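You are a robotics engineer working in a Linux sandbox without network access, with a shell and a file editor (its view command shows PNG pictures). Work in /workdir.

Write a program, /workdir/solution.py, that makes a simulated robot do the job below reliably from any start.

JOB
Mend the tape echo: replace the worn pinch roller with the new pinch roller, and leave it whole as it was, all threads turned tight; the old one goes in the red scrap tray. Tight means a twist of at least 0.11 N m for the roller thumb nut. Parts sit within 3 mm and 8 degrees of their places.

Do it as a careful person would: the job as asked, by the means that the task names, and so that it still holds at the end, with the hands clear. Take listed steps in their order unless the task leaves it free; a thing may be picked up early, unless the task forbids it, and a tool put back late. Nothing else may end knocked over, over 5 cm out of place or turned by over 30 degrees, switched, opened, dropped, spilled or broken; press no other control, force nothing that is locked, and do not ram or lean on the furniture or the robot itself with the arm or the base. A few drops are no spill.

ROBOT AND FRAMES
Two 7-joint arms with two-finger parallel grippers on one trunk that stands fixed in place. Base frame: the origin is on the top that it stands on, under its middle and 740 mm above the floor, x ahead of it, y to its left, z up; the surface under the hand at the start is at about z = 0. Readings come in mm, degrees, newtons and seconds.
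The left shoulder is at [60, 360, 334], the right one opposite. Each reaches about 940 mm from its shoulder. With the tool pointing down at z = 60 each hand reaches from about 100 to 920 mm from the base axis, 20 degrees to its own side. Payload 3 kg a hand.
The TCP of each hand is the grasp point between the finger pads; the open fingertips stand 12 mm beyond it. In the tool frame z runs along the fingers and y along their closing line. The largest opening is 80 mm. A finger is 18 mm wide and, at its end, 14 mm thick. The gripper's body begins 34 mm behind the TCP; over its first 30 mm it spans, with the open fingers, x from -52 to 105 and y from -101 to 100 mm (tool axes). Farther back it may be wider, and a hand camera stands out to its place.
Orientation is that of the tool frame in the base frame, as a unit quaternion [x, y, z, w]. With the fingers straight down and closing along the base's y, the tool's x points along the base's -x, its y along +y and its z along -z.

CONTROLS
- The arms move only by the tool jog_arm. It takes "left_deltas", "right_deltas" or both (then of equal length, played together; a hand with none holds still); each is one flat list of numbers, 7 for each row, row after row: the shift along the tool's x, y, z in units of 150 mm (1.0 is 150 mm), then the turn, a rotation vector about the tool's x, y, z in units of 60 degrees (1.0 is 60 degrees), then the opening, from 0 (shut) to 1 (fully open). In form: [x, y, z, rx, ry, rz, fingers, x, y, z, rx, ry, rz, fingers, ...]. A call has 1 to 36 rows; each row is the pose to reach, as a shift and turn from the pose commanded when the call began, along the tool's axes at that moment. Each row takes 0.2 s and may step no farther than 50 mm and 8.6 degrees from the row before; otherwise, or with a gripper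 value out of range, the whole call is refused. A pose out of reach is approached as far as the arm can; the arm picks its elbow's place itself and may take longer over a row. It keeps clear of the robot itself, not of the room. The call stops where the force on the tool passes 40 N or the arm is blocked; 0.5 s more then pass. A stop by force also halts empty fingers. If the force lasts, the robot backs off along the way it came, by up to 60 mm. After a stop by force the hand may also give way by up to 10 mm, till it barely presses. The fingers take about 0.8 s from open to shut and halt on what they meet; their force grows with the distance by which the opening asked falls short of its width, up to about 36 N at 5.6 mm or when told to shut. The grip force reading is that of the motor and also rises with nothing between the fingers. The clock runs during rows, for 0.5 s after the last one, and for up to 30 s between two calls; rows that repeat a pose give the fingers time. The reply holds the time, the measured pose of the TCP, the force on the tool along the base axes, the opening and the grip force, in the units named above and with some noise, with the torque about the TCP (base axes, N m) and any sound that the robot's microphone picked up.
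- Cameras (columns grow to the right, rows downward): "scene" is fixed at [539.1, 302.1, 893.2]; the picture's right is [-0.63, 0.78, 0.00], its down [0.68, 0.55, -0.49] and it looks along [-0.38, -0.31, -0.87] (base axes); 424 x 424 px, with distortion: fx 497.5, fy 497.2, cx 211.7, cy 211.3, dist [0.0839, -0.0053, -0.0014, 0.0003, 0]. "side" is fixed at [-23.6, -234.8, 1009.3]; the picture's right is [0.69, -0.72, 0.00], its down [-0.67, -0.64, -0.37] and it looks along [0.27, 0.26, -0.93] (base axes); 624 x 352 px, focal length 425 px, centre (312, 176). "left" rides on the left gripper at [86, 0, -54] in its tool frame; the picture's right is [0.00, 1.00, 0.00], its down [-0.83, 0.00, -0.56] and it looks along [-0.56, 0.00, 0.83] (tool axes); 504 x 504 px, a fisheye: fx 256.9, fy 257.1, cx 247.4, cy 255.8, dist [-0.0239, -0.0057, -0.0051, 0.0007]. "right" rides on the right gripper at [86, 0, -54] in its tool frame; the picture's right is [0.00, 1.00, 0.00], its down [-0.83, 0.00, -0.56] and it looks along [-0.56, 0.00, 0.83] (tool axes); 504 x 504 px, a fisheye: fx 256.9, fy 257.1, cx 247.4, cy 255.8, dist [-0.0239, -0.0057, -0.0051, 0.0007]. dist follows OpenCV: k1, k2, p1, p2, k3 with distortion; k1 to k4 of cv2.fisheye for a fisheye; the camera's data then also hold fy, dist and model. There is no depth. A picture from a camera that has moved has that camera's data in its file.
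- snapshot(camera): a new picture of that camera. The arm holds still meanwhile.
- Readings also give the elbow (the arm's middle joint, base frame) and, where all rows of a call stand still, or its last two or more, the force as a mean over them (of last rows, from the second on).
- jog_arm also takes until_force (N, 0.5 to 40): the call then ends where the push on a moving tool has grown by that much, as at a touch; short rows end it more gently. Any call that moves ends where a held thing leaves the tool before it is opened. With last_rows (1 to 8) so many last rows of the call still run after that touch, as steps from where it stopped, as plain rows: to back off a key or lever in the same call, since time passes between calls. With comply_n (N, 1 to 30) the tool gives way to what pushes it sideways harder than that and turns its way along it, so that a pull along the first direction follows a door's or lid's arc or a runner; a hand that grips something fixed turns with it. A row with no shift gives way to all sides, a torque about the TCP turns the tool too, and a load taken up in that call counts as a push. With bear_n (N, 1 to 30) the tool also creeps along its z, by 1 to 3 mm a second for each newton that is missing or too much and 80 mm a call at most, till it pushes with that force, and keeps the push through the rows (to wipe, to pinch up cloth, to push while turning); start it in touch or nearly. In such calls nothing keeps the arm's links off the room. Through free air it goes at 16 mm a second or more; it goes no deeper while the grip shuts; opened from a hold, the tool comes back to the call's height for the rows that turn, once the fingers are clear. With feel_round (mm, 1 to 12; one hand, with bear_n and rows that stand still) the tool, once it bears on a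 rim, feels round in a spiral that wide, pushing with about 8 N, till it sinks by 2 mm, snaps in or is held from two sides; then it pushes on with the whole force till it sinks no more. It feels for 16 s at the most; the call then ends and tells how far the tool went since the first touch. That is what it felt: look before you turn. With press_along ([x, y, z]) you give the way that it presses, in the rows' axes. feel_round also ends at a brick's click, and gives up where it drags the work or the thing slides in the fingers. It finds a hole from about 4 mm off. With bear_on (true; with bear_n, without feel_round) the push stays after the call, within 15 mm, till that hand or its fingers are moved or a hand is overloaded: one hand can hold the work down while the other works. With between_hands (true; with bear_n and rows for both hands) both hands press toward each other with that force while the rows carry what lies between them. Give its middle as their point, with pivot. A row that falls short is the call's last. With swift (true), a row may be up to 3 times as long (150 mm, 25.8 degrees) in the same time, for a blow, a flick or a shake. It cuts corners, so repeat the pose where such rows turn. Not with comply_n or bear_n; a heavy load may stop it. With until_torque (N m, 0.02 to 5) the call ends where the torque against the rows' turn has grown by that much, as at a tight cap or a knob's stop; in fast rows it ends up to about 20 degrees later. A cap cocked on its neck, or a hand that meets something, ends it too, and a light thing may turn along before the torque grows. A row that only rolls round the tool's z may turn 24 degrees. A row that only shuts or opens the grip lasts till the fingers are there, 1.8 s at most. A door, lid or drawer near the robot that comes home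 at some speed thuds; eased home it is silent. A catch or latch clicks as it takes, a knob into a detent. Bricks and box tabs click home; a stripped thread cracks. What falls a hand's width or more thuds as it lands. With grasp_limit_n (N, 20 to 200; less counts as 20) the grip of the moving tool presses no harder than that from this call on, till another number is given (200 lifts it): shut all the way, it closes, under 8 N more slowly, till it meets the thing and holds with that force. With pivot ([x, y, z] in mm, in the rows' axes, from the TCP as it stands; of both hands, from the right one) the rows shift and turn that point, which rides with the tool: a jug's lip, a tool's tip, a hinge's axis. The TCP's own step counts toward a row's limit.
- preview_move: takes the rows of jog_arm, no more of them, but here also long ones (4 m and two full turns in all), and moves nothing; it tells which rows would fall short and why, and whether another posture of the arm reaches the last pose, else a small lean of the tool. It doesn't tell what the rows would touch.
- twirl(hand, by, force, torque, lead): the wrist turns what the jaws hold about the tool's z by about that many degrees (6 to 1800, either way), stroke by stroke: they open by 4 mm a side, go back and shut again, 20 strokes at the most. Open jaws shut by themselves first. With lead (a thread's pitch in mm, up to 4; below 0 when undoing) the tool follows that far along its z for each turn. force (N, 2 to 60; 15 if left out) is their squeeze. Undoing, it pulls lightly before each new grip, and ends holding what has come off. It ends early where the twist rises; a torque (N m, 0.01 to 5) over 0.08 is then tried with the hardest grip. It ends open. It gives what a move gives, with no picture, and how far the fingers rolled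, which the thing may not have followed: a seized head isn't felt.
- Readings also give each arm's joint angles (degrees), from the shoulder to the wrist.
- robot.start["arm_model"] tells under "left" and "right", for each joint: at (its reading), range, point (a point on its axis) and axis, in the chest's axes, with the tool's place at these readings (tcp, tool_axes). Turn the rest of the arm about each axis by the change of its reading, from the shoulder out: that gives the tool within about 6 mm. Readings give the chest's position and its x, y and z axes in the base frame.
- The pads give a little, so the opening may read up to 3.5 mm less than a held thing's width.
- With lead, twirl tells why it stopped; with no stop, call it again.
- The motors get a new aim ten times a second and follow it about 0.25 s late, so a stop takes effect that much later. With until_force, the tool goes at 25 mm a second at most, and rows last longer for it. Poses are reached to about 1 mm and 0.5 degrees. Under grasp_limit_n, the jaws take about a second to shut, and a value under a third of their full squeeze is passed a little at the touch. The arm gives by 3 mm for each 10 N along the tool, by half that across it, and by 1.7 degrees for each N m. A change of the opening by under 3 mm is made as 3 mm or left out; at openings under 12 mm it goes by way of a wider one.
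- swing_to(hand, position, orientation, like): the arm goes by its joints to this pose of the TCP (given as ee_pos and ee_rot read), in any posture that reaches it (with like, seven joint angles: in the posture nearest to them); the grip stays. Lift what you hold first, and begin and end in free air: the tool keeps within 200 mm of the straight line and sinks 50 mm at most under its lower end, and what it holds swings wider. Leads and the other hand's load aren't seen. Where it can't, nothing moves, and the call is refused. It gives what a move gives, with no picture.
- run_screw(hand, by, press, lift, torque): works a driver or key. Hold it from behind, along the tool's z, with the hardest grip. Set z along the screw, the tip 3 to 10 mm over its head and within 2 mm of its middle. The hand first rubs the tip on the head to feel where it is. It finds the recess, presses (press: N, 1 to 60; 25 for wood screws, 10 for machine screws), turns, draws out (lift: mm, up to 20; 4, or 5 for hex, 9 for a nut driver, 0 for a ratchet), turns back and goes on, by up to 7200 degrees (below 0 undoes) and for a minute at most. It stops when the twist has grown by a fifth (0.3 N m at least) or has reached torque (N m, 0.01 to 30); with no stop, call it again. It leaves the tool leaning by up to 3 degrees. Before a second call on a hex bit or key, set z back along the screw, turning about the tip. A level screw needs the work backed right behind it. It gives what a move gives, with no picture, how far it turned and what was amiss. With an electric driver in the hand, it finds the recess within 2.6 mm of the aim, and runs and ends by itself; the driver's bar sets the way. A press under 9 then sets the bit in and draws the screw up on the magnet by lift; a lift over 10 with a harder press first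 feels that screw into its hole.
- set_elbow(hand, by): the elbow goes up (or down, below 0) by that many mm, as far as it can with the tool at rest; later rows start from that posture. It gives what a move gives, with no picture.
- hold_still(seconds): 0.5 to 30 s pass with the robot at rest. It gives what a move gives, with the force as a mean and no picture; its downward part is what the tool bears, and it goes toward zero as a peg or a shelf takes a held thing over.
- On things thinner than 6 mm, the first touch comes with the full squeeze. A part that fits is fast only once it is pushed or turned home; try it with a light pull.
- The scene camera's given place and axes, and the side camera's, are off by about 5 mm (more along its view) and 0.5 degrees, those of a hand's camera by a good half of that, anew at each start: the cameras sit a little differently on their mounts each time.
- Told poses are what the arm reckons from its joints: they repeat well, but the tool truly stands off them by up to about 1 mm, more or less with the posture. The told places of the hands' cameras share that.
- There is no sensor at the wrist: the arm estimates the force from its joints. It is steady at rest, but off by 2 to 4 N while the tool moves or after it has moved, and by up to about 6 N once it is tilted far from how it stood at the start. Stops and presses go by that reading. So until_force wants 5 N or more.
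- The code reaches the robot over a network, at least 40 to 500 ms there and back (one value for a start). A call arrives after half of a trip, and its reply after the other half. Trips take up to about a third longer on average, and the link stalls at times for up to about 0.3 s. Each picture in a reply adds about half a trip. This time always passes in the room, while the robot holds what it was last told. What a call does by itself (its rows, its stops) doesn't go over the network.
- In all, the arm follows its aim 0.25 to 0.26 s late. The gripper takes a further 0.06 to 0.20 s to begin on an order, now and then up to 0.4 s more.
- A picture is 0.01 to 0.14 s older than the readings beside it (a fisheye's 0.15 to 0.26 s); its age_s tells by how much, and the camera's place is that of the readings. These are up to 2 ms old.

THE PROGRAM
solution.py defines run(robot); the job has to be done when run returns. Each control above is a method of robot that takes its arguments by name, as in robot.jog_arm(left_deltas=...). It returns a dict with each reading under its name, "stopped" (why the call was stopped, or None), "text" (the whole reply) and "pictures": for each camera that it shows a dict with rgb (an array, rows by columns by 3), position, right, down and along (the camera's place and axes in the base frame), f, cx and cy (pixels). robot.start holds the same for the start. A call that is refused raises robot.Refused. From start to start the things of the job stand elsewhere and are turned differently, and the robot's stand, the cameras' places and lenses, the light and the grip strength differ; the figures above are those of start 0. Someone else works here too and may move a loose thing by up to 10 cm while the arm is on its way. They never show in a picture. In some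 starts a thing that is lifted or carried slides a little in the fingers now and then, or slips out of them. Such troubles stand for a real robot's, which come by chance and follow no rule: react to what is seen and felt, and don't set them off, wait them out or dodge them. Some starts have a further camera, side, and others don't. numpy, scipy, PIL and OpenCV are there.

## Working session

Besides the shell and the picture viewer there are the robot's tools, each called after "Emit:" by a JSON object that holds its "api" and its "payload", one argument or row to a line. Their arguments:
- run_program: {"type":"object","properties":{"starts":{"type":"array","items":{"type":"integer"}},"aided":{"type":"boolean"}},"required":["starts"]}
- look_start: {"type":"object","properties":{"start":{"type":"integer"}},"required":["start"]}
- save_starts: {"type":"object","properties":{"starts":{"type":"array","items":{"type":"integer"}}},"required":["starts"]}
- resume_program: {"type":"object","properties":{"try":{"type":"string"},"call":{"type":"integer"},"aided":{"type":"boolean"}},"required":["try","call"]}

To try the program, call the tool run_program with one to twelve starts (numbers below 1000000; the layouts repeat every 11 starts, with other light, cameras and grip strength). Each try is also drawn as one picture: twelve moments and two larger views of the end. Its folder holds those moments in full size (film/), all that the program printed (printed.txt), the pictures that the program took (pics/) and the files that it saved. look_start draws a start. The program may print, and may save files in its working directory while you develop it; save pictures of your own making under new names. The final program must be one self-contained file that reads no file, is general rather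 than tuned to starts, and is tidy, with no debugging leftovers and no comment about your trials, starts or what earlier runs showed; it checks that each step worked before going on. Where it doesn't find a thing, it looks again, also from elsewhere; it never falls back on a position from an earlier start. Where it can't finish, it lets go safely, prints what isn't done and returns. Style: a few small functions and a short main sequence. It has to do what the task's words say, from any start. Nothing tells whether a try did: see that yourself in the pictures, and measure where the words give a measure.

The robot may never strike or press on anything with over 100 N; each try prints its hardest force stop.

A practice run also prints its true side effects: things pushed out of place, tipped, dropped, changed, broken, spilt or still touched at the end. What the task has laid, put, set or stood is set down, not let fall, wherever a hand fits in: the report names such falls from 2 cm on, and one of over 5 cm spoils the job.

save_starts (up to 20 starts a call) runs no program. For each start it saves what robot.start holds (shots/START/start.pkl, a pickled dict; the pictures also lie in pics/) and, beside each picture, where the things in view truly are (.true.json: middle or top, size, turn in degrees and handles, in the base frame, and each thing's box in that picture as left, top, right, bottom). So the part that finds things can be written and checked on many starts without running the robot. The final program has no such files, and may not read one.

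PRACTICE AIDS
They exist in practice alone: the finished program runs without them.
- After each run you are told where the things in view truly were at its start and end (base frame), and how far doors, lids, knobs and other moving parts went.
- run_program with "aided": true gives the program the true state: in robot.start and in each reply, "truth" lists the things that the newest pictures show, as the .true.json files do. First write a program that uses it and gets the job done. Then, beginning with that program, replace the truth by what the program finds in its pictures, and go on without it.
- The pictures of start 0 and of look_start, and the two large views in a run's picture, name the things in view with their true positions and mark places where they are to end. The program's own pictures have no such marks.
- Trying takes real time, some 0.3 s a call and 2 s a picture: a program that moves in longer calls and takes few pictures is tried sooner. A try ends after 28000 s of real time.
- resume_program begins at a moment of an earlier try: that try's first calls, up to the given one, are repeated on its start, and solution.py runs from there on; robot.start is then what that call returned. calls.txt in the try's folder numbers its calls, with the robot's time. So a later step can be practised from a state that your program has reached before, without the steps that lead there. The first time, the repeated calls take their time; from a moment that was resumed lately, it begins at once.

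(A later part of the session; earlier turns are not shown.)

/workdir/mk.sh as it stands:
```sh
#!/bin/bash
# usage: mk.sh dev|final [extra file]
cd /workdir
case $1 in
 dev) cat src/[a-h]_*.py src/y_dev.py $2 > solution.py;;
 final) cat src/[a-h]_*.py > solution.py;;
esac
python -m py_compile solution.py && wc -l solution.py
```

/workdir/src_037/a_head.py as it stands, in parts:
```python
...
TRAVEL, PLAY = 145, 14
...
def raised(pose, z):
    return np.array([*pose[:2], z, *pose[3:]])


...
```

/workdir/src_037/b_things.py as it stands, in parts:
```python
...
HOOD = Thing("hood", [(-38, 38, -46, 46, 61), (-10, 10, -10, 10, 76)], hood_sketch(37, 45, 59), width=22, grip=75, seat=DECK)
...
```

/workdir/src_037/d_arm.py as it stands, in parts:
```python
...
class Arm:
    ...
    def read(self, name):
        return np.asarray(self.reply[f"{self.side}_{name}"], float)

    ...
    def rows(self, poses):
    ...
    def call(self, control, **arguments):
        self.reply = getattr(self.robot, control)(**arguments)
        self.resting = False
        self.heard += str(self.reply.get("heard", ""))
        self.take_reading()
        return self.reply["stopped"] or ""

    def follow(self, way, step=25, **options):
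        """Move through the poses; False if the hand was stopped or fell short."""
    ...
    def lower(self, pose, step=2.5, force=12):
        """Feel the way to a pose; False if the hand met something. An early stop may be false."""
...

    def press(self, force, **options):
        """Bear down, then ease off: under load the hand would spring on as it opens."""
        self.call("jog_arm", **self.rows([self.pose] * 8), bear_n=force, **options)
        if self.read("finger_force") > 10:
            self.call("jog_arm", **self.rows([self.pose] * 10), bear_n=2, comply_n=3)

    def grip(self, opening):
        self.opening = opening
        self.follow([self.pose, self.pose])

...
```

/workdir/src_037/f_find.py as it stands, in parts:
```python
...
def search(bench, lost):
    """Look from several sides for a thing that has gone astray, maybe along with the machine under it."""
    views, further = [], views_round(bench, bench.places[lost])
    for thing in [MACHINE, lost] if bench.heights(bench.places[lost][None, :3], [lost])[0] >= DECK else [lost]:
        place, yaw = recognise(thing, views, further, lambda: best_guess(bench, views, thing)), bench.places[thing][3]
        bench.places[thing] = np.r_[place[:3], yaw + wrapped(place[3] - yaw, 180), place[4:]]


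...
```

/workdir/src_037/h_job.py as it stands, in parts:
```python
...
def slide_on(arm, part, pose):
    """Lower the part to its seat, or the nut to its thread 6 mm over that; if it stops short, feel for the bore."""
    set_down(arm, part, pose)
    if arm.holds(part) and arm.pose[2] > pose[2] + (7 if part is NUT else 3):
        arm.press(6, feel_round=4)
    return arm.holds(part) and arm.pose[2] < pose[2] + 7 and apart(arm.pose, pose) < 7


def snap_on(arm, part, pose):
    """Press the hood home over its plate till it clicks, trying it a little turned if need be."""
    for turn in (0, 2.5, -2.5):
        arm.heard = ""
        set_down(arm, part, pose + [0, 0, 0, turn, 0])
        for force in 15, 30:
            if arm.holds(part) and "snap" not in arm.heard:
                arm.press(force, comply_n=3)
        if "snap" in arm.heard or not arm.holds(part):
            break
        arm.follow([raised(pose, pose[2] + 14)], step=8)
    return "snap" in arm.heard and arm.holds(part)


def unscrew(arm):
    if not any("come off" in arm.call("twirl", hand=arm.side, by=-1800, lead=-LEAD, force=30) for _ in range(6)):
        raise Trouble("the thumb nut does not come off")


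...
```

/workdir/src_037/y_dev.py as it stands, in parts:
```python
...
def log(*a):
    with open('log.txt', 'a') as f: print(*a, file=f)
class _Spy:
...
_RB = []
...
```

```bash
cd /workdir && grep -hE "snap_on" runs/038_start160/log.txt | cut -c1-250; echo; grep -c "pop" runs/0[23]*/log.txt | grep -v ":0" | head -50; echo; grep -h "'pop'" runs/0[23]*/log.txt | awk '{print $3}' | sort | uniq -c; echo; for f in runs/030*/log.txt runs/038*/log.txt; do grep -A4 "heard.*snap" $f | grep -v " T " | head -3 | sed -E 's/q \[[^]]*\]//; s/deliver>//; s/jog_a//' | cut -c1-190; echo; done | head -70
```

```text
209 t743 put>snap_on>set_down>lower jog_a l {'left_deltas': 22, 'until_force': 6} [185.8 -46.7 169. ] y175.8 p0.3 op 21.2 g 29.1 F [-2.1, -0.3, 3.6] q [  13   -8   62  151   13   33 -121]  
210 t748 put>snap_on>set_down>lower jog_a l {'left_deltas': 22, 'until_force': 6} [185.6 -47.3 138.1] y175.8 p-0.3 op 21.2 g 29.1 F [-2.6, 1.2, 4.7] q [   9    2   63  152   -6   27 -107]  
211 t750 put>snap_on>set_down>lower jog_a l {'left_deltas': 6, 'until_force': 6} [185.6 -47.3 138.3] y175.8 p-0.2 op 21.2 g 28.7 F [-3.5, -1.0, 0.9] q [   9    2   63  152   -5   27 -107]  stopped in row 2 (left hand): the force on the tool changed b
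212 t751 put>snap_on>set_down>lower jog_a l {'left_deltas': 7, 'until_force': 6} [185.6 -47.3 138.3] y175.8 p-0.2 op 21.2 g 28.9 F [-1.1, -1.5, 1.0] q [   9    2   63  152   -5   27 -108]  stopped in row 3 (left hand): the force on the tool changed b
213 t753 deliver>put>snap_on>press jog_a l {'left_deltas': 8, 'bear_n': 15, 'comply_n': 3} [185.4 -47.3 137.9] y175.5 p-0.2 op 21.2 g 28.9 F [-5.6, 1.6, 15.1] q [   9    3   63  152   -6   27 -107]  
214 t756 deliver>put>snap_on>press jog_a l {'left_deltas': 10, 'bear_n': 2, 'comply_n': 3} [185.4 -46.6 138.3] y175.5 p0.1 op 21.2 g 29.0 F [-1.4, -2.9, 1.6] q [   9    2   64  152   -4   27 -109]  
215 t758 deliver>put>snap_on>press jog_a l {'left_deltas': 8, 'bear_n': 30, 'comply_n': 3} [185.2 -46.7 135.7] y175.5 p-0.4 op 21.2 g 29.2 F [0.3, -6.8, 22.1] q [   9    3   63  152   -7   26 -107] {'heard': 'snap'} 
216 t761 deliver>put>snap_on>press jog_a l {'left_deltas': 10, 'bear_n': 2, 'comply_n': 3} [185.2 -46.7 135.7] y175.6 p-0.1 op 21.2 g 28.7 F [-1.3, -9.4, -10.4] q [   8    3   63  152   -7   27 -107]  

runs/022_start106/log.txt:1
runs/022_start107/log.txt:1
runs/022_start108/log.txt:1
runs/022_start109/log.txt:1
runs/022_start110/log.txt:1
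runs/022_start111/log.txt:1
runs/022_start112/log.txt:1
runs/022_start113/log.txt:1
runs/022_start114/log.txt:1
runs/022_start115/log.txt:1
runs/022_start116/log.txt:1
runs/024_start124/log.txt:1
runs/030_start121/log.txt:1
runs/030_start122/log.txt:1
runs/030_start124/log.txt:1
runs/030_start129/log.txt:1
runs/030_start131/log.txt:1
runs/030_start133/log.txt:1
runs/030_start134/log.txt:1
runs/030_start136/log.txt:1
runs/030_start137/log.txt:1
runs/030_start138/log.txt:1
runs/030_start139/log.txt:1
runs/030_start140/log.txt:1
runs/038_start153/log.txt:1
runs/038_start155/log.txt:1
runs/038_start160/log.txt:1
runs/038_start162/log.txt:2

      6 deliver>put
      1 deliver>put>put>travel
      1 deliver>put>snap_on>press
     15 deliver>put>travel
      6 take>grip

217 t732 put>snap_on>press  l {'left_deltas': 8, 'bear_n': 30, 'comply_n': 3} [ 181.2 -136.5  137.1] y168.6 p-0.4 op 21.3 g 29.6 F [0.5, 2.4, 30.8]  {'heard': 'snap'} 
218 t735 put>snap_on>press  l {'left_deltas': 10, 'bear_n': 2, 'comply_n': 3} [ 181.2 -136.5  137. ] y168.6 p-0.0 op 21.3 g 29.7 F [-0.1, -2.0, 1.4]   
219 t736 let_go>grip  l {'left_deltas': 2} [ 181.2 -136.5  137. ] y168.6 p-0.0 op 36.5 g 0.1 F [1.0, 0.0, -1.5]   

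195 t704 put>snap_on>press  l {'left_deltas': 8, 'bear_n': 30, 'comply_n': 3} [248.3 -44.  137. ] y-164.6 p0.4 op 21.0 g 38.9 F [-1.8, 2.8, 29.1]  {'heard': 'snap'} 
196 t706 put>snap_on>press  l {'left_deltas': 10, 'bear_n': 2, 'comply_n': 3} [248.2 -43.9 137. ] y-164.5 p0.2 op 21.0 g 38.9 F [-0.6, -1.0, 1.0]   
197 t708 let_go>grip  l {'left_deltas': 2} [248.3 -43.9 137. ] y-164.5 p0.3 op 36.0 g 0.1 F [-1.2, 0.0, 2.2]   

283 t865 put>snap_on>press  l {'left_deltas': 8, 'bear_n': 30, 'comply_n': 3} [ 240.6 -145.6  136.8] y155.6 p-1.0 op 21.2 g 41.7 F [-1.3, 2.0, 28.8]  {'heard': 'snap'} 
284 t867 put>snap_on>press  l {'left_deltas': 10, 'bear_n': 2, 'comply_n': 3} [ 240.6 -145.6  136.8] y155.6 p-0.8 op 21.2 g 42.0 F [0.7, -1.4, -0.7]   
285 t868 let_go>grip  l {'left_deltas': 2} [ 240.4 -145.3  136.4] y155.6 p-0.8 op 36.2 g 0.0 F [0.0, -0.5, -1.2]   

219 t759 put>snap_on>press  l {'left_deltas': 8, 'bear_n': 15, 'comply_n': 3} [231.7 -31.5 137.4] y163.9 p-0.1 op 21.3 g 36.8 F [5.3, -5.1, 8.2]  {'heard': 'snap'} 
220 t762 put>snap_on>press  l {'left_deltas': 10, 'bear_n': 2, 'comply_n': 3} [231.8 -31.5 137.4] y163.9 p0.2 op 21.3 g 37.3 F [-0.6, -2.9, -1.8]   
221 t763 let_go>grip  l {'left_deltas': 2} [231.7 -31.5 137.3] y163.9 p0.2 op 36.1 g 0.1 F [1.0, 0.4, 0.4]   

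314 t936 put>snap_on>press  l {'left_deltas': 8, 'bear_n': 30, 'comply_n': 3} [ 294.3 -164.7  137. ] y9.3 p1.1 op 21.5 g 32.0 F [0.4, 0.1, 29.7]  {'heard': 'snap'} 
315 t938 put>snap_on>press  l {'left_deltas': 10, 'bear_n': 2, 'comply_n': 3} [ 294.4 -164.7  137. ] y9.1 p0.8 op 21.5 g 32.2 F [-0.8, -0.4, 2.1]   
316 t940 let_go>grip  l {'left_deltas': 2} [ 294.3 -164.7  137. ] y9.1 p0.8 op 36.3 g 0.1 F [-1.2, -0.4, 1.7]   

252 t815 put>snap_on>press  l {'left_deltas': 8, 'bear_n': 30, 'comply_n': 3} [248.3 -44.  136.4] y-164.3 p-0.4 op 21.1 g 39.2 F [-2.0, 2.1, 29.2]  {'heard': 'snap'} 
253 t818 put>snap_on>press  l {'left_deltas': 10, 'bear_n': 2, 'comply_n': 3} [248.3 -44.  136.4] y-164.3 p-0.3 op 21.1 g 39.3 F [0.4, 1.1, 3.8]   
254 t819 let_go>grip  l {'left_deltas': 2} [248.2 -43.9 136.4] y-164.3 p-0.3 op 36.2 g 0.1 F [0.8, -0.3, 1.7]   


226 t727 put>snap_on>press  r {'right_deltas': 8, 'bear_n': 30, 'comply_n': 3} [271.5   2.2 136.1] y15.2 p1.4 op 21.3 g 38.6 F [0.9, -3.2, 27.2]  {'heard': 'snap'} 
227 t729 put>snap_on>press  r {'right_deltas': 10, 'bear_n': 2, 'comply_n': 3} [271.5   2.1 136.1] y15.2 p1.4 op 21.3 g 39.0 F [-0.1, 0.0, 0.9]   
228 t730 let_go>grip  r {'right_deltas': 2} [271.5   2.1 136. ] y15.2 p1.4 op 36.1 g 0.2 F [-0.5, -0.2, 1.0]   

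241 t784 put>snap_on>press  l {'left_deltas': 8, 'bear_n': 30, 'comply_n': 3} [204.7 -99.9 137.2] y-117.1 p0.3 op 21.4 g 35.4 F [-0.4, 0.8, 29.6]  {'heard': 'snap'} 
242 t786 put>snap_on>press  l {'left_deltas': 10, 'bear_n': 2, 'comply_n': 3} [204.7 -99.9 137.2] y-117.1 p0.3 op 21.4 g 35.0 F [1.9, -0.7, 1.7]   
243 t788 let_go>grip  l {'left_deltas': 2} [204.8 -99.9 137.2] y-117.1 p0.6 op 36.3 g 0.0 F [2.0, -0.3, 1.2]   

210 t776 put>snap_on>press  l {'left_deltas': 8, 'bear_n': 15, 'comply_n': 3} [186.7 -47.7 136.8] y172.4 p-0.2 op 21.2 g 33.0 F [-1.1, 0.1, 11.3]  {'heard': 'snap'} 
211 t779 put>snap_on>press  l {'left_deltas': 10, 'bear_n': 2, 'comply_n': 3} [186.7 -47.7 136.8] y172.4 p-0.1 op 21.2 g 33.2 F [1.1, -0.1, -4.2]   
212 t780 let_go>grip  l {'left_deltas': 2} [186.7 -47.7 136.8] y172.4 p-0.1 op 36.4 g 0.1 F [0.1, 1.4, -0.2]   

232 t827 put>snap_on>press  l {'left_deltas': 8, 'bear_n': 30, 'comply_n': 3} [ 283.4 -309.3  136.8] y-172.0 p0.1 op 21.0 g 31.7 F [2.5, -0.3, 27.7]  {'heard': 'snap'} 
233 t830 put>snap_on>press  l {'left_deltas': 10, 'bear_n': 2, 'comply_n': 3} [ 283.4 -309.3  136.7] y-172.0 p0.2 op 21.0 g 31.6 F [2.5, 0.5, 0.7]   
234 t832 let_go>grip  l {'left_deltas': 2} [ 283.4 -309.2  136.7] y-172.0 p0.2 op 36.0 g 0.1 F [2.4, 0.5, 0.0]   

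257 t835 put>snap_on>press  l {'left_deltas': 8, 'bear_n': 30, 'comply_n': 3} [230.9 -31.5 136.5] y-18.4 p-0.1 op 21.3 g 32.2 F [0.2, 2.6, 28.4]  {'heard': 'snap'} 
258 t838 put>snap_on>press  l {'left_deltas': 10, 'bear_n': 2, 'comply_n': 3} [230.9 -31.5 136.5] y-18.4 p-0.4 op 21.3 g 31.7 F [0.0, 1.4, -2.1]   
259 t839 let_go>grip  l {'left_deltas': 2} [231.  -31.6 136.6] y-18.4 p-0.1 op 36.1 g 0.0 F [-1.1, 2.1, 2.4]   

308 t878 put>snap_on>press  l {'left_deltas': 8, 'bear_n': 30, 'comply_n': 3} [ 294.3 -165.   136.9] y-156.0 p-0.1 op 21.1 g 39.9 F [-0.9, 3.8, 30.4]  {'heard': 'snap'} 
309 t881 put>snap_on>press  l {'left_deltas': 10, 'bear_n': 2, 'comply_n': 3} [ 294.3 -164.9  136.9] y-156.0 p-0.1 op 21.1 g 40.4 F [1.0, -0.9, 0.5]   
310 t882 let_go>grip  l {'left_deltas': 2} [ 294.1 -164.7  136.6] y-156.0 p-0.1 op 36.1 g 0.1 F [0.1, 0.1, 0.1]   

219 t804 put>snap_on>press  l {'left_deltas': 8, 'bear_n': 30, 'comply_n': 3} [249.2 -43.9 137.7] y-164.4 p0.4 op 21.2 g 38.5 F [1.3, 4.1, 29.6]  {'heard': 'snap'} 
220 t807 put>snap_on>press  l {'left_deltas': 10, 'bear_n': 2, 'comply_n': 3} [249.2 -43.9 137.7] y-164.4 p0.5 op 21.2 g 37.3 F [-0.4, 2.8, 3.8]   
221 t808 let_go>grip  l {'left_deltas': 2} [249.2 -43.9 137.6] y-164.4 p0.5 op 36.0 g 0.0 F [2.6, 1.2, 2.1]   

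215 t758 put>snap_on>press  l {'left_deltas': 8, 'bear_n': 30, 'comply_n': 3} [185.2 -46.7 135.7] y175.5 p-0.4 op 21.2 g 29.2 F [0.3, -6.8, 22.1]  {'heard': 'snap'} 
216 t761 put>snap_on>press  l {'left_deltas': 10, 'bear_n': 2, 'comply_n': 3} [185.2 -46.7 135.7] y175.6 p-0.1 op 21.2 g 28.7 F [-1.3, -9.4, -10.4]   
217 t764 let_go>grip  l {'left_deltas': 2} [185.2 -46.8 135.6] y175.6 p-0.1 op 36.3 g 0.2 F [-3.3, -1.2, -0.5]   

194 t672 put>snap_on>press  l {'left_deltas': 8, 'bear_n': 30, 'comply_n': 3} [231.2 -31.3 136.8] y164.3 p0.1 op 21.1 g 40.8 F [0.4, 0.9, 28.0]  {'heard': 'snap'} 
195 t675 put>snap_on>press  l {'left_deltas': 10, 'bear_n': 2, 'comply_n': 3} [229.2 -28.8 139.5] y164.3 p0.4 op 21.1 g 41.2 F [0.7, -0.8, 0.7]  {'heard': 'pop'} 
```

```bash
cd /workdir && sed -n 185,218p runs/037_start160/calls.txt | awk '{printf "%s:%s:%s ", $1,$2,substr($4,1,4)} END {print ""}'; sed -n 185,222p runs/038_start160/calls.txt | awk '{printf "%s:%s:%s ", $1,$2,substr($4,1,4)} END {print ""}'; diff <(awk '{print $4}' runs/037_start160/calls.txt) <(awk '{print $4}' runs/038_start160/calls.txt); ls runs/037_start160/film
```

```text
185:697.0:jog_ 186:697.9:jog_ 187:709.5:twir 188:710.6:jog_ 189:711.5:jog_ 190:712.6:jog_ 191:713.9:jog_ 192:714.9:set_ 193:715.1:snap 194:727.2:prev 195:728.1:jog_ 196:732.8:jog_ 197:736.9:jog_ 198:737.1:snap 199:738.4:jog_ 200:741.5:jog_ 201:742.7:jog_ 202:743.8:jog_ 203:748.9:jog_ 204:749.8:jog_ 205:750.0:snap 206:751.3:jog_ 207:752.8:jog_ 208:757.9:jog_ 209:763.2:jog_ 210:764.4:jog_ 211:766.7:jog_ 212:769.4:jog_ 213:770.5:jog_ 214:771.8:jog_ 215:772.8:set_ 216:773.0:snap 217:775.5:jog_ 218:779.4:swin 
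185:686.0:twir 186:687.1:jog_ 187:688.0:jog_ 188:699.5:twir 189:700.7:jog_ 190:701.6:jog_ 191:702.7:jog_ 192:704.0:jog_ 193:705.0:set_ 194:705.2:snap 195:713.0:prev 196:713.9:jog_ 197:718.6:jog_ 198:722.7:jog_ 199:722.9:snap 200:724.1:jog_ 201:727.2:jog_ 202:728.3:jog_ 203:729.4:jog_ 204:734.5:jog_ 205:735.4:jog_ 206:735.6:snap 207:736.8:jog_ 208:738.3:jog_ 209:743.4:jog_ 210:748.5:jog_ 211:749.7:jog_ 212:751.0:jog_ 213:753.2:jog_ 214:755.9:jog_ 215:758.3:jog_ 216:761.0:jog_ 217:763.7:jog_ 218:765.0:jog_ 219:766.0:set_ 220:766.2:snap 221:768.9:jog_ 222:772.8:swin 
64d63
< jog_arm
140a140
> jog_arm
160a161
> jog_arm
205a207,209
> jog_arm
> jog_arm
> jog_arm
00_0s.png
01_17s.png
02_65s.png
03_76s.png
04_96s.png
05_236s.png
06_337s.png
07_396s.png
08_465s.png
09_517s.png
10_696s.png
11_780s.png
```

```bash
cd /workdir && cat > tmp/res_press.py <<'E'

def run(robot):
    robot = _Spy(robot); _RB.append(robot)
    arm = Arm(robot, "left"); arm.opening = 0
    arm.call("hold_still", seconds=1) if False else None
    def up(d, n=2):
        arm.call("jog_arm", **arm.rows([arm.pose + [0, 0, d, 0, 0]] * n))
    up(0); up(0)
    up(5); up(0); up(2); up(0)
    for force in 15, 30, 30:
        arm.call("jog_arm", **arm.rows([arm.pose] * 8), bear_n=force, comply_n=3)
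        up(0.3 * (arm.read("wrist_force")[2] - 5)); up(0)
    arm.call("jog_arm", **arm.rows([arm.pose] * 8), bear_n=30, comply_n=3)
    arm.grip(36); up(0)
    up(20)
E
./mk.sh dev tmp/res_press.py
```

```text
1016 solution.py
```

Emit:
{"api": "resume_program", "payload": {
  "try": "038_start162",
  "call": 194,
  "aided": true
}}

```text
start 162: the program ran to its end; ended at 690 s after 19 calls; force stops 4, the hardest at 43 N; side effects: none; picture: runs/039_start162/film.png
truly, at the start (base frame, mm): tape echo middle [265.0, 26.0, 55.0], turned -107.0 degrees; new pinch roller middle [380.0, -255.0, 8.0], turned -75.0 degrees; green roller hood middle [231.0, -31.0, 101.0], turned -107.0 degrees; red scrap tray inside top [246.0, 323.0, 4.0], turned -127.0 degrees; pen pot middle [560.0, 470.0, 49.0], turned -71.0 degrees; tape echo leaflet middle [561.0, 6.0, 133.0], turned -98.0 degrees; duct tape middle [570.0, -380.0, 24.0], turned -105.0 degrees; enamel mug middle [400.0, -450.0, 40.0], turned -102.0 degrees
truly, at the end (base frame, mm): tape echo middle [263.0, 28.0, 55.0], turned -108.0 degrees; new pinch roller middle [223.0, -27.0, 84.0], turned -76.0 degrees; green roller hood middle [228.0, -29.0, 101.0], turned -108.0 degrees; worn pinch roller middle [245.0, 325.0, 12.0], turned -103.0 degrees; red scrap tray inside top [246.0, 323.0, 4.0], turned -127.0 degrees; tape echo leaflet middle [561.0, 6.0, 133.0], turned -98.0 degrees; red scrap tray middle [246.0, 323.0, 18.0], turned -127.0 degrees
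```

```bash
cd /workdir && cat runs/039_start162/log.txt | sed -E 's/q \[[^]]*\]//' | cut -c1-230
```

```text
      T echo [265.0, 26.0, 55.0] yaw -107.0 tilt 0 [0.0, 110.0]
      T new roller [224.0, -29.0, 84.0] yaw -75.0 tilt 0 [76.0, 92.0]
      T hood [230.0, -31.0, 101.0] yaw -107.0 tilt 0 [62.0, 139.0]
      T tray [246.0, 323.0, 4.0] yaw -127.0 tilt None None
      T leaflet [561.0, 6.0, 133.0] yaw -98.0 tilt 0 [0.0, 265.0]
      T red scrap tray [246.0, 323.0, 18.0] yaw -127.0 tilt 0 [0.0, 35.0]
1 t673 up jog_a l {'left_deltas': 2} [231.3 -31.3 136.8] y164.3 p0.1 op 21.1 g 41.1 F [-0.1, 1.6, 28.8]   
2 t674 up jog_a l {'left_deltas': 2} [231.3 -31.3 136.8] y164.3 p0.1 op 21.1 g 41.5 F [0.3, 0.3, 26.4]   
3 t675 up jog_a l {'left_deltas': 2} [231.2 -31.  136.8] y164.3 p-0.0 op 21.1 g 41.4 F [6.0, -15.4, -1.3]   
4 t676 up jog_a l {'left_deltas': 2} [231.2 -31.  136.8] y164.3 p-0.0 op 21.1 g 40.7 F [6.6, -18.1, -6.5]   
5 t677 up jog_a l {'left_deltas': 2} [229.2 -29.3 136.9] y164.0 p0.1 op 21.1 g 41.1 F [4.2, -15.7, -11.1]   
      T echo [263.0, 28.0, 55.0] yaw -108.0 tilt 0 [0.0, 110.0]
      T new roller [223.0, -27.0, 84.0] yaw -76.0 tilt 0 [76.0, 92.0]
      T hood [228.0, -29.0, 101.0] yaw -108.0 tilt 0 [62.0, 139.0]
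6 t678 up jog_a l {'left_deltas': 2} [229.2 -29.2 136.9] y164.1 p0.1 op 21.1 g 41.0 F [4.2, -15.8, -11.7]   
7 t679  jog_a l {'left_deltas': 8, 'bear_n': 15, 'comply_n': 3} [229.4 -29.7 136.3] y164.2 p0.5 op 21.1 g 40.9 F [1.7, -0.9, 0.1]   stopped in row 3 (left hand): the force on the tool passed its limit at 43 N (the readings are fro
8 t680 up jog_a l {'left_deltas': 2} [229.5 -29.6 136.3] y164.2 p0.7 op 21.1 g 40.7 F [1.1, 0.1, 5.0]   
9 t681 up jog_a l {'left_deltas': 2} [229.4 -29.6 136.3] y164.3 p0.7 op 21.1 g 41.0 F [1.1, -0.6, 4.5]   
10 t682  jog_a l {'left_deltas': 8, 'bear_n': 30, 'comply_n': 3} [229.7 -29.4 135.6] y164.4 p0.9 op 21.1 g 40.7 F [1.7, 1.3, 2.6]   stopped in row 3 (left hand): the force on the tool passed its limit at 42 N (the readings are fro
11 t683 up jog_a l {'left_deltas': 2} [229.7 -29.4 135.6] y164.4 p0.9 op 21.1 g 41.5 F [1.5, 0.2, -1.1]   
12 t684 up jog_a l {'left_deltas': 2} [229.7 -29.5 135.6] y164.4 p0.9 op 21.1 g 41.1 F [0.0, 3.2, 4.6]   
13 t684  jog_a l {'left_deltas': 8, 'bear_n': 30, 'comply_n': 3} [229.8 -29.5 135.3] y164.4 p0.9 op 21.1 g 41.4 F [0.3, 2.5, 4.7]   stopped in row 2 (left hand): the force on the tool passed its limit at 43 N (the readings are fro
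14 t685 up jog_a l {'left_deltas': 2} [229.8 -29.5 135.3] y164.4 p0.9 op 21.1 g 41.2 F [1.1, 2.2, 4.2]   
15 t686 up jog_a l {'left_deltas': 2} [229.8 -29.4 135.3] y164.4 p0.9 op 21.1 g 41.6 F [1.7, -0.5, -1.8]   
16 t687  jog_a l {'left_deltas': 8, 'bear_n': 30, 'comply_n': 3} [229.9 -29.6 134.6] y164.3 p1.0 op 21.1 g 41.1 F [1.3, -0.4, -0.5]   stopped in row 3 (left hand): the force on the tool passed its limit at 43 N (the readings are f
17 t688 grip jog_a l {'left_deltas': 2} [229.9 -29.6 134.6] y164.3 p0.9 op 36.2 g 0.0 F [0.3, 0.7, 3.1]   
18 t689 up jog_a l {'left_deltas': 2} [229.9 -29.6 134.6] y164.3 p0.9 op 36.2 g 0.0 F [0.3, 0.8, 3.1]   
19 t690 up jog_a l {'left_deltas': 2} [230.  -29.9 155.1] y164.3 p0.8 op 36.2 g 0.0 F [0.0, 0.3, -0.6]   
```

```bash
cd /workdir && python - <<'E'
import glob,re
for f in sorted(glob.glob('runs/0[123]*_start*/log.txt')):
    L=[l for l in open(f) if 'snap_on' in l]
    if not L: continue
    out=[]
    for l in L:
        m=re.search(r"(\{[^}]*\}) \[([^\]]*)\].*F \[([^\]]*)\]",l)
        z=float(m[2].split()[2]); b=re.search(r"'bear_n': (\d+)",m[1])
        if z>160: continue
        out.append(('b%s:'%b[1] if b else '')+'%.1f'%z+('S' if "'snap'" in l else '')+('P' if "'pop'" in l else '')+('!' if 'passed its' in l else ''))
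    print(f[5:17],' '.join(out))
E
```

```text
012_start34/ 103.2 156.4 150.8 138.2 138.1 b30:136.6S 136.6
012_start35/ 102.6 157.0 151.2 138.4 138.7 b30:137.0S 137.0
012_start36/ 151.5 156.9 151.2 140.7 140.6 b30:139.0S 139.0
012_start37/ 103.4 156.5 150.7 138.4 138.6 b30:136.9S 136.9
012_start38/ 103.2 156.8 150.8 138.7 138.7 b30:136.9S 136.9
012_start39/ 102.8 157.4 151.2 138.4 138.4 b30:133.9S 134.0 156.7 151.5 142.4 141.9 b30:137.5! 151.2 141.7 139.7 b30:138.0 139.1 151.3 138.6! b30:136.0! 150.6 139.1 139.4 b30:137.6 137.8 151.5 141.8 139.6 b30:138.3 139.3 149.5 141.2 139.6! b30:138.8 138.6 103.1 103.0 102.8 157.6 151.7 143.0 142.2 b30:139.6 138.5 148.3 141.1 140.8 b30:139.4 139.2 147.3 140.3 140.3 b30:139.8 140.3 145.9 140.5 140.2 b30:139.5 139.7! 151.4 141.0 140.5 b30:139.7 139.8 146.4 140.9 140.8 b30:139.9 140.0 102.8 157.0 152.0 143.2 143.0 b30:140.9 141.2 146.5 140.6 140.8 b30:139.3 139.7 146.8 139.4 139.6 b30:137.7 137.5 149.0 141.4 141.0 b30:139.7 140.4 146.9 139.7 139.7 b30:139.4 140.2 146.5 140.5 140.6 b30:139.8 140.3 103.1 158.2 150.9 142.4 141.7 b30:141.3 141.3 146.5 140.9 140.8 b30:139.2 139.8 147.0 141.8 141.1 b30:139.8 140.4 147.0 139.8 139.7 b30:139.0 140.0 145.9 139.6 139.6 b30:139.2 140.0 146.5 140.6 140.3 b30:139.8 140.1 103.0 132.6 103.0 157.3 151.7 143.0 142.2 b30:140.3 140.5 147.9 140.2 140.2 b30:139.0 140.0 146.2 139.7 139.5 b30:139.2 139.0 148.3 139.7 140.0 b30:139.0! 150.6 139.8 139.8 b30:138.9 139.3 146.6 139.8 139.8 b30:139.4 139.1 102.4 158.1 151.2 143.1 141.5 b30:139.1 138.5 150.7 142.1 139.9 b30:139.0 139.1 149.2 140.7 140.2 b30:139.5 139.8 147.2 139.8 139.3 b30:138.9 138.6 151.7 140.1 139.7 b30:139.1 139.1 148.2 139.5 139.4 b30:139.3 139.1 103.0 151.0 103.3 103.1 157.7 151.6 142.8 141.8 b30:139.7 140.3 148.6 139.6 139.3 b30:138.5 138.6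 149.2 140.2 139.9 b30:139.4 139.2 151.8 140.0 139.8 b30:139.3 139.5 150.5 139.8 139.7 b30:139.2 139.3 150.6 140.1 139.9 b30:139.5 139.2
012_start41/ 151.0 157.3 151.0 138.6 138.6 b30:135.5S 135.5
012_start42/ 151.1 156.8 151.2 137.8 137.8 b30:136.1S 136.1
012_start44/ 103.2 157.1 150.2 138.4 138.4 b30:136.8S 136.8
012_start45/ 103.0 156.9 150.9 141.6S 141.6 b30:140.1 140.1
013_start46/ 148.8 137.9 137.9 b30:136.3S b2:136.3
013_start47/ 148.5 138.9 138.8 b30:137.6S b2:137.6
013_start49/ 148.6 138.2 138.3 b30:136.4S b2:136.4
013_start50/ 148.5 138.2 138.2 b30:135.2S b2:135.2
013_start51/ 148.1 138.3 138.2 b30:137.0S b2:137.0
013_start52/ 148.5 138.7 138.6 b30:137.3S b2:137.3
013_start53/ 148.8 138.8 138.9 b30:136.7S b2:136.7
013_start55/ 148.5 139.3 139.2 b30:137.9S b2:137.9
013_start56/ 148.8 137.4 137.5 b30:135.0S b2:135.0
013_start57/ 148.6 138.5 138.5 b30:135.8S b2:135.7
015_start58/ 147.8 138.5 138.5 b30:136.9S b2:136.9
015_start59/ 147.9 138.6 138.5 b30:136.2S b2:136.2
015_start61/ 147.8 138.8 138.7 b30:136.6S! b2:136.6
015_start62/ 148.2 143.6 143.6 b30:141.6 b2:141.0 150.6 142.6 142.2 b30:141.8 b2:141.8 150.6 141.3 141.2 b30:137.0 b2:136.9 150.5 147.3 138.4 138.4 b30:136.6S b2:136.6
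015_start63/ 147.9 137.7 137.7 b30:134.9S b2:135.9P
015_start65/ 148.0 138.6 138.5 b30:136.9S b2:136.9
015_start66/ 147.6 139.8 139.5 b30:137.9S b2:137.9
015_start68/ 147.7 139.3 139.2 b30:135.1S b2:135.1
015_start69/ 148.0 144.0 143.7 b30:143.4 b2:144.2 151.3 142.8 142.6 b30:140.2 b2:139.6 151.0 141.6 141.5 b30:140.1 b2:140.2 151.2 147.5 137.8 137.8 b30:135.9S b2:135.9
016_start75/ 148.1 142.6 141.1 b30:135.6S b2:135.6
016_start77/ 147.6 143.7 143.4 b30:137.1S b2:137.1
017_start84/ 147.2 138.2 138.2 b30:136.8S b2:136.8
017_start91/ 147.7 138.3 138.2 b30:136.5S b2:136.5
019_start100 147.4 138.8 138.8 b30:137.3S b2:137.3
019_start102 148.3 138.5 138.5 b30:136.7S b2:136.7
019_start103 148.1 144.2 144.1 b30:143.7 b2:143.9 151.4 144.0 143.7 b30:142.4 b2:142.2 150.7 142.7 142.6 b30:142.4 b2:142.5 150.9 147.9 138.5 138.6 b30:137.1S b2:137.1
019_start105 148.3 138.5 138.5 b30:133.7S b2:135.1P
019_start96/ 147.9 139.9 139.8 b30:135.1S b2:137.2P
022_start106 147.4 139.0 138.9 b15:138.1 b2:138.3 b30:137.2S b2:137.2
022_start107 147.9 142.8 139.6 b15:137.9 b2:139.8 b30:136.2S b2:136.2
022_start109 148.5 138.7 138.7 b15:138.6 b2:138.6 b30:136.5S b2:136.5
022_start111 147.8 138.1 138.0 b15:137.9 b2:138.1 b30:135.4S b2:135.4
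022_start112 148.3 138.8 138.7 b15:138.2 b2:138.6 b30:135.9S b2:135.9
022_start113 147.8 138.7 138.7 b15:138.2 b2:139.2 b30:137.1S b2:137.1
022_start114 147.3 138.3 138.3 b15:138.1 b2:138.4 b30:137.0S b2:137.0
022_start115 148.0 138.1 138.1 b15:137.8 b2:137.9 b30:136.2S b2:136.2
024_start124 147.4 143.6 143.6 b15:143.2 b2:143.7 b30:142.6 b2:142.9 148.9 142.9 142.7 b15:137.4 b2:137.5 b30:135.0S b2:135.0
028_start124 147.5 138.3 138.4 b15:136.8S b2:136.8
030_start121 138.7 138.6 b15:138.4 b2:138.7 b30:137.1S b2:137.0
030_start122 138.8 138.8 b15:138.4 b2:138.8 b30:137.0S b2:137.0
030_start124 138.8 138.8 138.9 b15:138.6 b2:138.8 b30:136.8S b2:136.8
030_start129 138.6 138.5 b15:137.4S b2:137.4
030_start131 138.6 138.7 138.9 b15:138.2 b2:139.1 b30:137.0S b2:137.0
030_start133 138.5 138.5 b15:138.1 b2:138.7 b30:136.4S b2:136.4
030_start136 137.5 137.6 137.7 b15:137.2 b2:137.7 b30:136.1S b2:136.1
030_start137 140.5 138.7 b15:138.3 b2:138.6 b30:137.2S b2:137.2
030_start138 138.2 138.2 b15:136.8S b2:136.8
030_start139 138.4 138.3 b15:138.0 b2:138.3 b30:136.8S b2:136.7
030_start140 142.3 138.8 b15:138.1 b2:138.8 b30:136.5S b2:136.5
031_start134 138.2 138.1 b15:137.7 b2:138.1 b30:135.2S b2:135.1
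038_start153 138.6 138.7 b15:138.3 b2:138.9 b30:136.9S b2:136.9
038_start155 139.2 139.2 b15:138.9 b2:139.9 b30:137.7S b2:137.7
038_start160 138.1 138.3 138.3 b15:137.9 b2:138.3 b30:135.7S b2:135.7
038_start162 138.6 138.6 b15:137.9 b2:138.4 b30:136.8S b2:139.5P
```

```bash
cd /workdir && python - <<'E'
import glob,re
for f in sorted(glob.glob('runs/0[23]*_start*/log.txt')):
    for l in open(f):
        if 'slide_on>press' in l:
            m=re.search(r"(\{[^}]*\}) \[([^\]]*)\].*F \[([^\]]*)\] q \[[^\]]*\](.*)",l)
            print(f[5:17],m[1][17:60],m[2],'F',m[3],m[4][:110])
E
```

```text
022_start112 8, 'bear_n': 8, 'feel_round': 4} 256.9  38.2  90.  F -0.5, -0.6, 2.1  {'the right tool went since the first touch': [0.6, 0.0, -23.8]} stopped in row 8 (right hand): it sank and b
022_start112 10, 'bear_n': 2, 'comply_n': 3} 256.9  38.3  90.3 F -0.2, 0.6, 1.4   
022_start113 , 'bear_n': 8, 'feel_round': 4}  238.7 -144.7   88.2 F -0.9, -0.2, 1.5  {'the left tool went since the first touch': [2.5, -1.2, -33.8]} stopped in row 8 (left hand): it sank and be
022_start113 0, 'bear_n': 2, 'comply_n': 3}  238.6 -144.7   88.2 F -1.3, 0.1, 1.3   
022_start115 , 'bear_n': 8, 'feel_round': 4} 198.7 -99.8  89.3 F -1.9, -0.8, 0.0  {'the left tool went since the first touch': [0.5, 0.0, -32.0]} stopped in row 8 (left hand): it sank and bea
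022_start115 0, 'bear_n': 2, 'comply_n': 3} 198.7 -99.8  89.3 F -2.0, 0.1, 2.4   
022_start115 , 'bear_n': 8, 'feel_round': 4}  197.7 -100.3  106.1 F -0.4, -0.4, 0.4  {'the left tool went since the first touch': [-0.6, -0.2, -16.2]} stopped in row 8 (left hand): it sank and b
022_start115 0, 'bear_n': 2, 'comply_n': 3}  197.7 -100.2  106.1 F -0.3, -0.2, 0.3   
028_start124 , 'bear_n': 8, 'feel_round': 4}  236.6 -138.2  120.1 F -0.5, 0.2, -0.7  {'the left tool went since the first touch': [-1.4, -2.4, -2.8]} stopped in row 8 (left hand): it sank and be
028_start124 0, 'bear_n': 2, 'comply_n': 3}  236.6 -138.3  120.1 F -1.2, 1.7, 2.0   
030_start121 , 'bear_n': 6, 'feel_round': 4}  174.9 -135.3   90.7 F 1.7, -2.2, -0.9  {'the left tool went since the first touch': [0.4, 0.7, -32.1]} stopped in row 8 (left hand): it sank and bea
030_start121 0, 'bear_n': 2, 'comply_n': 3}  174.9 -135.3   90.7 F 1.3, -0.9, 1.8   
030_start121 , 'bear_n': 6, 'feel_round': 4}  175.1 -134.8  106.4 F 2.2, 0.2, -3.3   stopped in row 6 (left hand): the force on the tool passed its limit at 40 N (the readings are from after th
030_start121 0, 'bear_n': 2, 'comply_n': 3}  175.1 -134.9  106.3 F 1.7, 2.2, 1.9   
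030_start121 , 'bear_n': 6, 'feel_round': 4}  175.1 -135.3  121.1 F 0.8, -0.1, -3.4  {'the left tool went since the first touch': [0.0, 0.0, 0.0]} stopped in row 8 (left hand): it sank and bears
030_start121 0, 'bear_n': 2, 'comply_n': 3}  175.1 -135.3  121.1 F 0.2, 2.1, 2.0   
030_start122 , 'bear_n': 6, 'feel_round': 4} 242.4 -45.5 120.  F 0.8, 1.9, 3.1  {'the left tool went since the first touch': [0.0, 0.0, -0.1]} stopped in row 8 (left hand): it sank and bear
030_start122 0, 'bear_n': 2, 'comply_n': 3} 242.4 -45.4 120.  F -0.2, 2.7, 2.4   
030_start124 , 'bear_n': 6, 'feel_round': 4}  237.1 -144.1   89.5 F 0.7, -0.3, 0.0  {'the left tool went since the first touch': [2.1, -1.4, -33.8]} stopped in row 8 (left hand): it sank and be
030_start124 0, 'bear_n': 2, 'comply_n': 3}  237.  -144.1   89.5 F 0.6, -0.3, 0.0   
030_start124 , 'bear_n': 6, 'feel_round': 4}  236.5 -143.7  106.2 F 0.3, -1.2, 0.2  {'the left tool went since the first touch': [0.2, -0.5, -7.7]} stopped in row 8 (left hand): it sank and bea
030_start124 0, 'bear_n': 2, 'comply_n': 3}  236.7 -143.9  106.1 F 0.1, -1.4, 0.3   
030_start124 , 'bear_n': 6, 'feel_round': 4}  235.  -143.1  120.6 F -0.3, -0.5, 4.5  {'the left tool went since the first touch': [-0.7, 0.0, -0.2]} 
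030_start124 0, 'bear_n': 2, 'comply_n': 3}  235.4 -142.8  120.6 F 0.9, -1.0, 1.3   
030_start129 , 'bear_n': 6, 'feel_round': 4} 223.7 -29.3 120.9 F 0.3, -1.3, 1.9  {'the left tool went since the first touch': [0.0, 0.0, 0.0]} stopped in row 8 (left hand): it sank and bears
030_start129 0, 'bear_n': 2, 'comply_n': 3} 223.7 -29.3 120.9 F 0.4, -1.4, 2.1   
030_start131 , 'bear_n': 6, 'feel_round': 4}  289.2 -167.    90.  F -0.5, 0.5, 0.6  {'the left tool went since the first touch': [-0.3, 0.5, -23.8]} stopped in row 8 (left hand): it sank and be
030_start131 0, 'bear_n': 2, 'comply_n': 3}  289.1 -167.1   90.  F -0.8, 0.2, 0.1   
030_start131 , 'bear_n': 6, 'feel_round': 4}  288.7 -167.   120.8 F -0.7, 0.9, 1.2  {'the left tool went since the first touch': [0.0, 0.0, 0.0]} stopped in row 8 (left hand): it sank and bears
030_start131 0, 'bear_n': 2, 'comply_n': 3}  288.7 -167.   120.8 F -0.5, 1.0, 1.1   
030_start133 , 'bear_n': 6, 'feel_round': 4} 243.  -45.2 122.5 F 0.7, 0.6, 2.1  {'the left tool went since the first touch': [0.0, 0.0, 0.0]} stopped in row 8 (left hand): it sank and bears
030_start133 0, 'bear_n': 2, 'comply_n': 3} 243.  -45.2 122.5 F 0.3, -0.2, 1.4   
030_start133 , 'bear_n': 6, 'feel_round': 4} 242.2 -45.6 120.3 F -0.6, -0.5, 2.6  {'the left tool went since the first touch': [0.0, 0.0, 0.0]} stopped in row 8 (left hand): it sank and bears
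030_start133 0, 'bear_n': 2, 'comply_n': 3} 242.2 -45.6 120.3 F -0.3, -0.6, 2.3   
030_start136 8, 'bear_n': 6, 'feel_round': 4} 265.3   1.  119.  F 1.2, -3.1, 1.0  {'the right tool went since the first touch': [0.5, 0.6, -1.5]} stopped in row 8 (right hand): the force on t
030_start136 10, 'bear_n': 2, 'comply_n': 3} 265.    0.6 118.8 F 0.7, -0.1, 1.8   
030_start137 , 'bear_n': 6, 'feel_round': 4} 199.2 -99.9 105.7 F -0.6, -1.1, 0.8  {'the left tool went since the first touch': [-0.5, 0.2, -16.4]} stopped in row 8 (left hand): it sank and be
030_start137 0, 'bear_n': 2, 'comply_n': 3}  199.1 -100.   105.6 F -0.8, 0.0, 3.5   
030_start137 , 'bear_n': 6, 'feel_round': 4}  198.6 -100.1  122.3 F 0.1, -1.7, 3.0  {'the left tool went since the first touch': [0.1, -0.2, -0.1]} stopped in row 8 (left hand): it sank and bea
030_start137 0, 'bear_n': 2, 'comply_n': 3}  198.5 -100.2  122.7 F 1.3, -2.9, 1.6   
030_start137 , 'bear_n': 6, 'feel_round': 4}  198.7 -100.1  120.1 F 2.0, -1.1, 1.7  {'the left tool went since the first touch': [0.0, 0.0, 0.0]} stopped in row 8 (left hand): it sank and bears
030_start137 0, 'bear_n': 2, 'comply_n': 3}  198.7 -100.1  120.1 F 1.7, -1.2, 1.4   
030_start138 , 'bear_n': 6, 'feel_round': 4} 181.3 -47.  120.3 F -0.8, 1.4, 0.2  {'the left tool went since the first touch': [0.0, 0.0, 0.0]} stopped in row 8 (left hand): it sank and bears
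030_start138 0, 'bear_n': 2, 'comply_n': 3} 181.3 -47.  120.3 F -1.1, 2.6, 3.9   
030_start139 , 'bear_n': 6, 'feel_round': 4}  276.1 -310.4   90.1 F 2.6, -0.1, 3.0  {'the left tool went since the first touch': [-0.1, -0.8, 0.0]} stopped in row 8 (left hand): it sank and bea
030_start139 0, 'bear_n': 2, 'comply_n': 3}  276.3 -310.5   90.4 F 2.4, -0.3, 1.1   
030_start139 , 'bear_n': 6, 'feel_round': 4}  276.2 -309.7  120.9 F 1.4, 0.6, 0.7  {'the left tool went since the first touch': [0.0, 0.0, 0.0]} stopped in row 8 (left hand): it sank and bears
030_start139 0, 'bear_n': 2, 'comply_n': 3}  276.2 -309.7  120.9 F 1.7, 0.8, 1.2   
030_start140 , 'bear_n': 6, 'feel_round': 4} 224.3 -29.5 120.6 F -1.9, 2.3, 1.4  {'the left tool went since the first touch': [0.0, 0.0, 0.0]} stopped in row 8 (left hand): it sank and bears
030_start140 0, 'bear_n': 2, 'comply_n': 3} 224.3 -29.5 120.6 F -1.3, 1.9, 0.6   
034_start142 , 'bear_n': 6, 'feel_round': 4}  288.4 -166.9   89.9 F 1.1, -0.6, 0.8  {'the left tool went since the first touch': [0.7, 0.5, -32.7]} stopped in row 8 (left hand): it sank and bea
034_start142 0, 'bear_n': 2, 'comply_n': 3}  288.5 -166.8   89.9 F 0.7, 0.6, 3.2   
038_start153 , 'bear_n': 6, 'feel_round': 4}  288.5 -167.2   90.1 F 0.0, 0.0, 1.5  {'the left tool went since the first touch': [-0.3, -0.2, -23.8]} stopped in row 8 (left hand): it sank and b
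038_start153 0, 'bear_n': 2, 'comply_n': 3}  288.5 -167.1   90.1 F 0.0, 0.2, 1.6   
038_start160 , 'bear_n': 6, 'feel_round': 4} 181.4 -47.3  89.6 F -1.8, 0.3, -0.3  {'the left tool went since the first touch': [0.4, -1.0, 0.1]} stopped in row 8 (left hand): it sank and bear
038_start160 0, 'bear_n': 2, 'comply_n': 3} 181.4 -47.1  89.4 F -4.7, 0.3, 0.9   
038_start160 , 'bear_n': 6, 'feel_round': 4} 180.5 -46.2 105.8 F -2.5, -0.1, 2.1  {'the left tool went since the first touch': [-0.7, 0.7, -16.3]} stopped in row 8 (left hand): it sank and be
038_start160 0, 'bear_n': 2, 'comply_n': 3} 180.7 -46.2 105.7 F -3.5, 1.3, 3.5   
038_start162 , 'bear_n': 6, 'feel_round': 4} 224.1 -29.   89.4 F 1.2, -1.1, 3.7  {'the left tool went since the first touch': [0.9, -0.4, -32.5]} stopped in row 8 (left hand): it sank and be
038_start162 0, 'bear_n': 2, 'comply_n': 3} 223.8 -29.   91.2 F 0.9, -0.9, 2.0   
038_start162 , 'bear_n': 6, 'feel_round': 4} 224.3 -29.2 106.2 F 0.4, 1.4, 2.5  {'the left tool went since the first touch': [0.3, 0.9, -16.0]} stopped in row 8 (left hand): it sank and bea
038_start162 0, 'bear_n': 2, 'comply_n': 3} 224.3 -29.1 106.2 F 0.9, 1.9, 1.9   
```

```bash
cd /workdir && python - <<'E'
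p='src/d_arm.py'; s=open(p).read()
a=s.index('    def press(self'); b=s.index('    def grip(self')
s=s[:a]+s[b:]
open(p,'w').write(s)
p='src/h_job.py'; s=open(p).read()
s=s.replace('''        arm.press(6, feel_round=4)
''','''        arm.call("jog_arm", **arm.rows([arm.pose] * 8), bear_n=6, feel_round=4)
''')
a=s.index('def snap_on'); b=s.index('def unscrew')
s=s[:a]+'''def snap_on(arm, part, pose):
    """Slide the hood over its plate and push on its roof till it clicks: open fingers cannot pull it off again."""
    def snapped():
        return arm.heard.rfind("snap") > arm.heard.rfind("pop")

    arm.heard = ""
    if not slide_on(arm, part, pose):
        return False
    arm.grip(part.width + PLAY)
    for force in 20, 31:
        if not snapped():
            arm.follow([raised(arm.pose, arm.pose[2] - 15)], step=0.7, until_force=force)
    return snapped()


'''+s[b:]
open(p,'w').write(s)
E
sed -n '/^18[4-9] /p' runs/038_start162/log.txt | cut -c1-200
cat > tmp/res_press.py <<'E'

def run(robot):
    robot = _Spy(robot); _RB.append(robot)
    arm = Arm(robot, "left"); arm.opening = 0
    home = arm.pose.copy(); pose = raised(home, 137)
    for off in [0, 0, 0, 0, 0], [2.5, 0, 0, 0, 0], [0, -3, 0, 0, 0], [-2, 2, 0, 2, 0], [0, 0, 0, 4, 0]:
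        log('TRY', off)
        arm.follow([raised(pose + off, 152)])
        ok = snap_on(arm, HOOD, pose + off)
        log('RESULT', ok)
        if arm.opening:
            arm.follow([raised(arm.pose, 150)]); arm.follow([raised(pose, 150)]); arm.lower(pose); arm.grip(0)
        arm.follow([raised(arm.pose, 152)], step=5)
E
./mk.sh dev tmp/res_press.py
```

```text
184 t649 deliver>put>travel jog_a l {'left_deltas': 6} [ 220.5 -190.7  151.2] y164.0 p-0.1 op 21.1 g 41.1 F [-0.1, 0.1, -0.3] q [  24   30   51  121  -34   45 -100]  
185 t652 deliver>put>travel jog_a l {'left_deltas': 11} [227.8 -30.6 201.8] y164.0 p0.0 op 21.1 g 41.1 F [0.4, -1.6, 0.7] q [   7  -17   61  149   23   41 -146]  
186 snap left put>aimed>find>find ('find', 'tape echo', array([222.4, -28.7,   0. , -17. ,   0. ,   0. ]), array([222.4, -28.7,   0. , -17. ,   0. ,   0. ]))
187 t652 deliver>put>travel jog_a l {'left_deltas': 1} [228.  -30.8 201.7] y164.0 p0.1 op 21.1 g 40.7 F [0.5, -1.4, 0.7] q [   7  -17   61  149   23   41 -146]  
188 t654 deliver>put>travel jog_a l {'left_deltas': 4} [231.  -29.  202.3] y164.5 p0.1 op 21.1 g 40.8 F [-0.6, -0.4, 1.2] q [   7  -17   61  149   23   41 -146]  
189 t659 put>snap_on>set_down>lower jog_a l {'left_deltas': 22, 'until_force': 6} [230.8 -29.1 169.6] y164.4 p-0.1 op 21.1 g 40.9 F [-0.1, -0.1, 3.2] q [   2  -10   66  151   16   34 -141]  
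1009 solution.py
```

Emit:
{"api": "resume_program", "payload": {
  "try": "038_start162",
  "call": 189,
  "aided": true
}}

```text
start 162: the program ran to its end; ended at 771 s after 53 calls; force stops 0; side effects: echo hood is still touched; picture: runs/040_start162/film.png
truly, at the start (base frame, mm): tape echo middle [265.0, 26.0, 55.0], turned -107.0 degrees; new pinch roller middle [380.0, -255.0, 8.0], turned -75.0 degrees; green roller hood middle [231.0, -31.0, 101.0], turned -107.0 degrees; red scrap tray inside top [246.0, 323.0, 4.0], turned -127.0 degrees; pen pot middle [560.0, 470.0, 49.0], turned -71.0 degrees; tape echo leaflet middle [561.0, 6.0, 133.0], turned -98.0 degrees; duct tape middle [570.0, -380.0, 24.0], turned -105.0 degrees; enamel mug middle [400.0, -450.0, 40.0], turned -102.0 degrees
truly, at the end (base frame, mm): tape echo middle [265.0, 26.0, 55.0], turned -107.0 degrees; new pinch roller middle [225.0, -29.0, 84.0], turned -75.0 degrees; green roller hood middle [231.0, -29.0, 116.0], turned -107.0 degrees; worn pinch roller middle [245.0, 325.0, 12.0], turned -103.0 degrees; red scrap tray inside top [246.0, 323.0, 4.0], turned -127.0 degrees; tape echo leaflet middle [561.0, 6.0, 133.0], turned -98.0 degrees; red scrap tray middle [246.0, 323.0, 18.0], turned -127.0 degrees
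```

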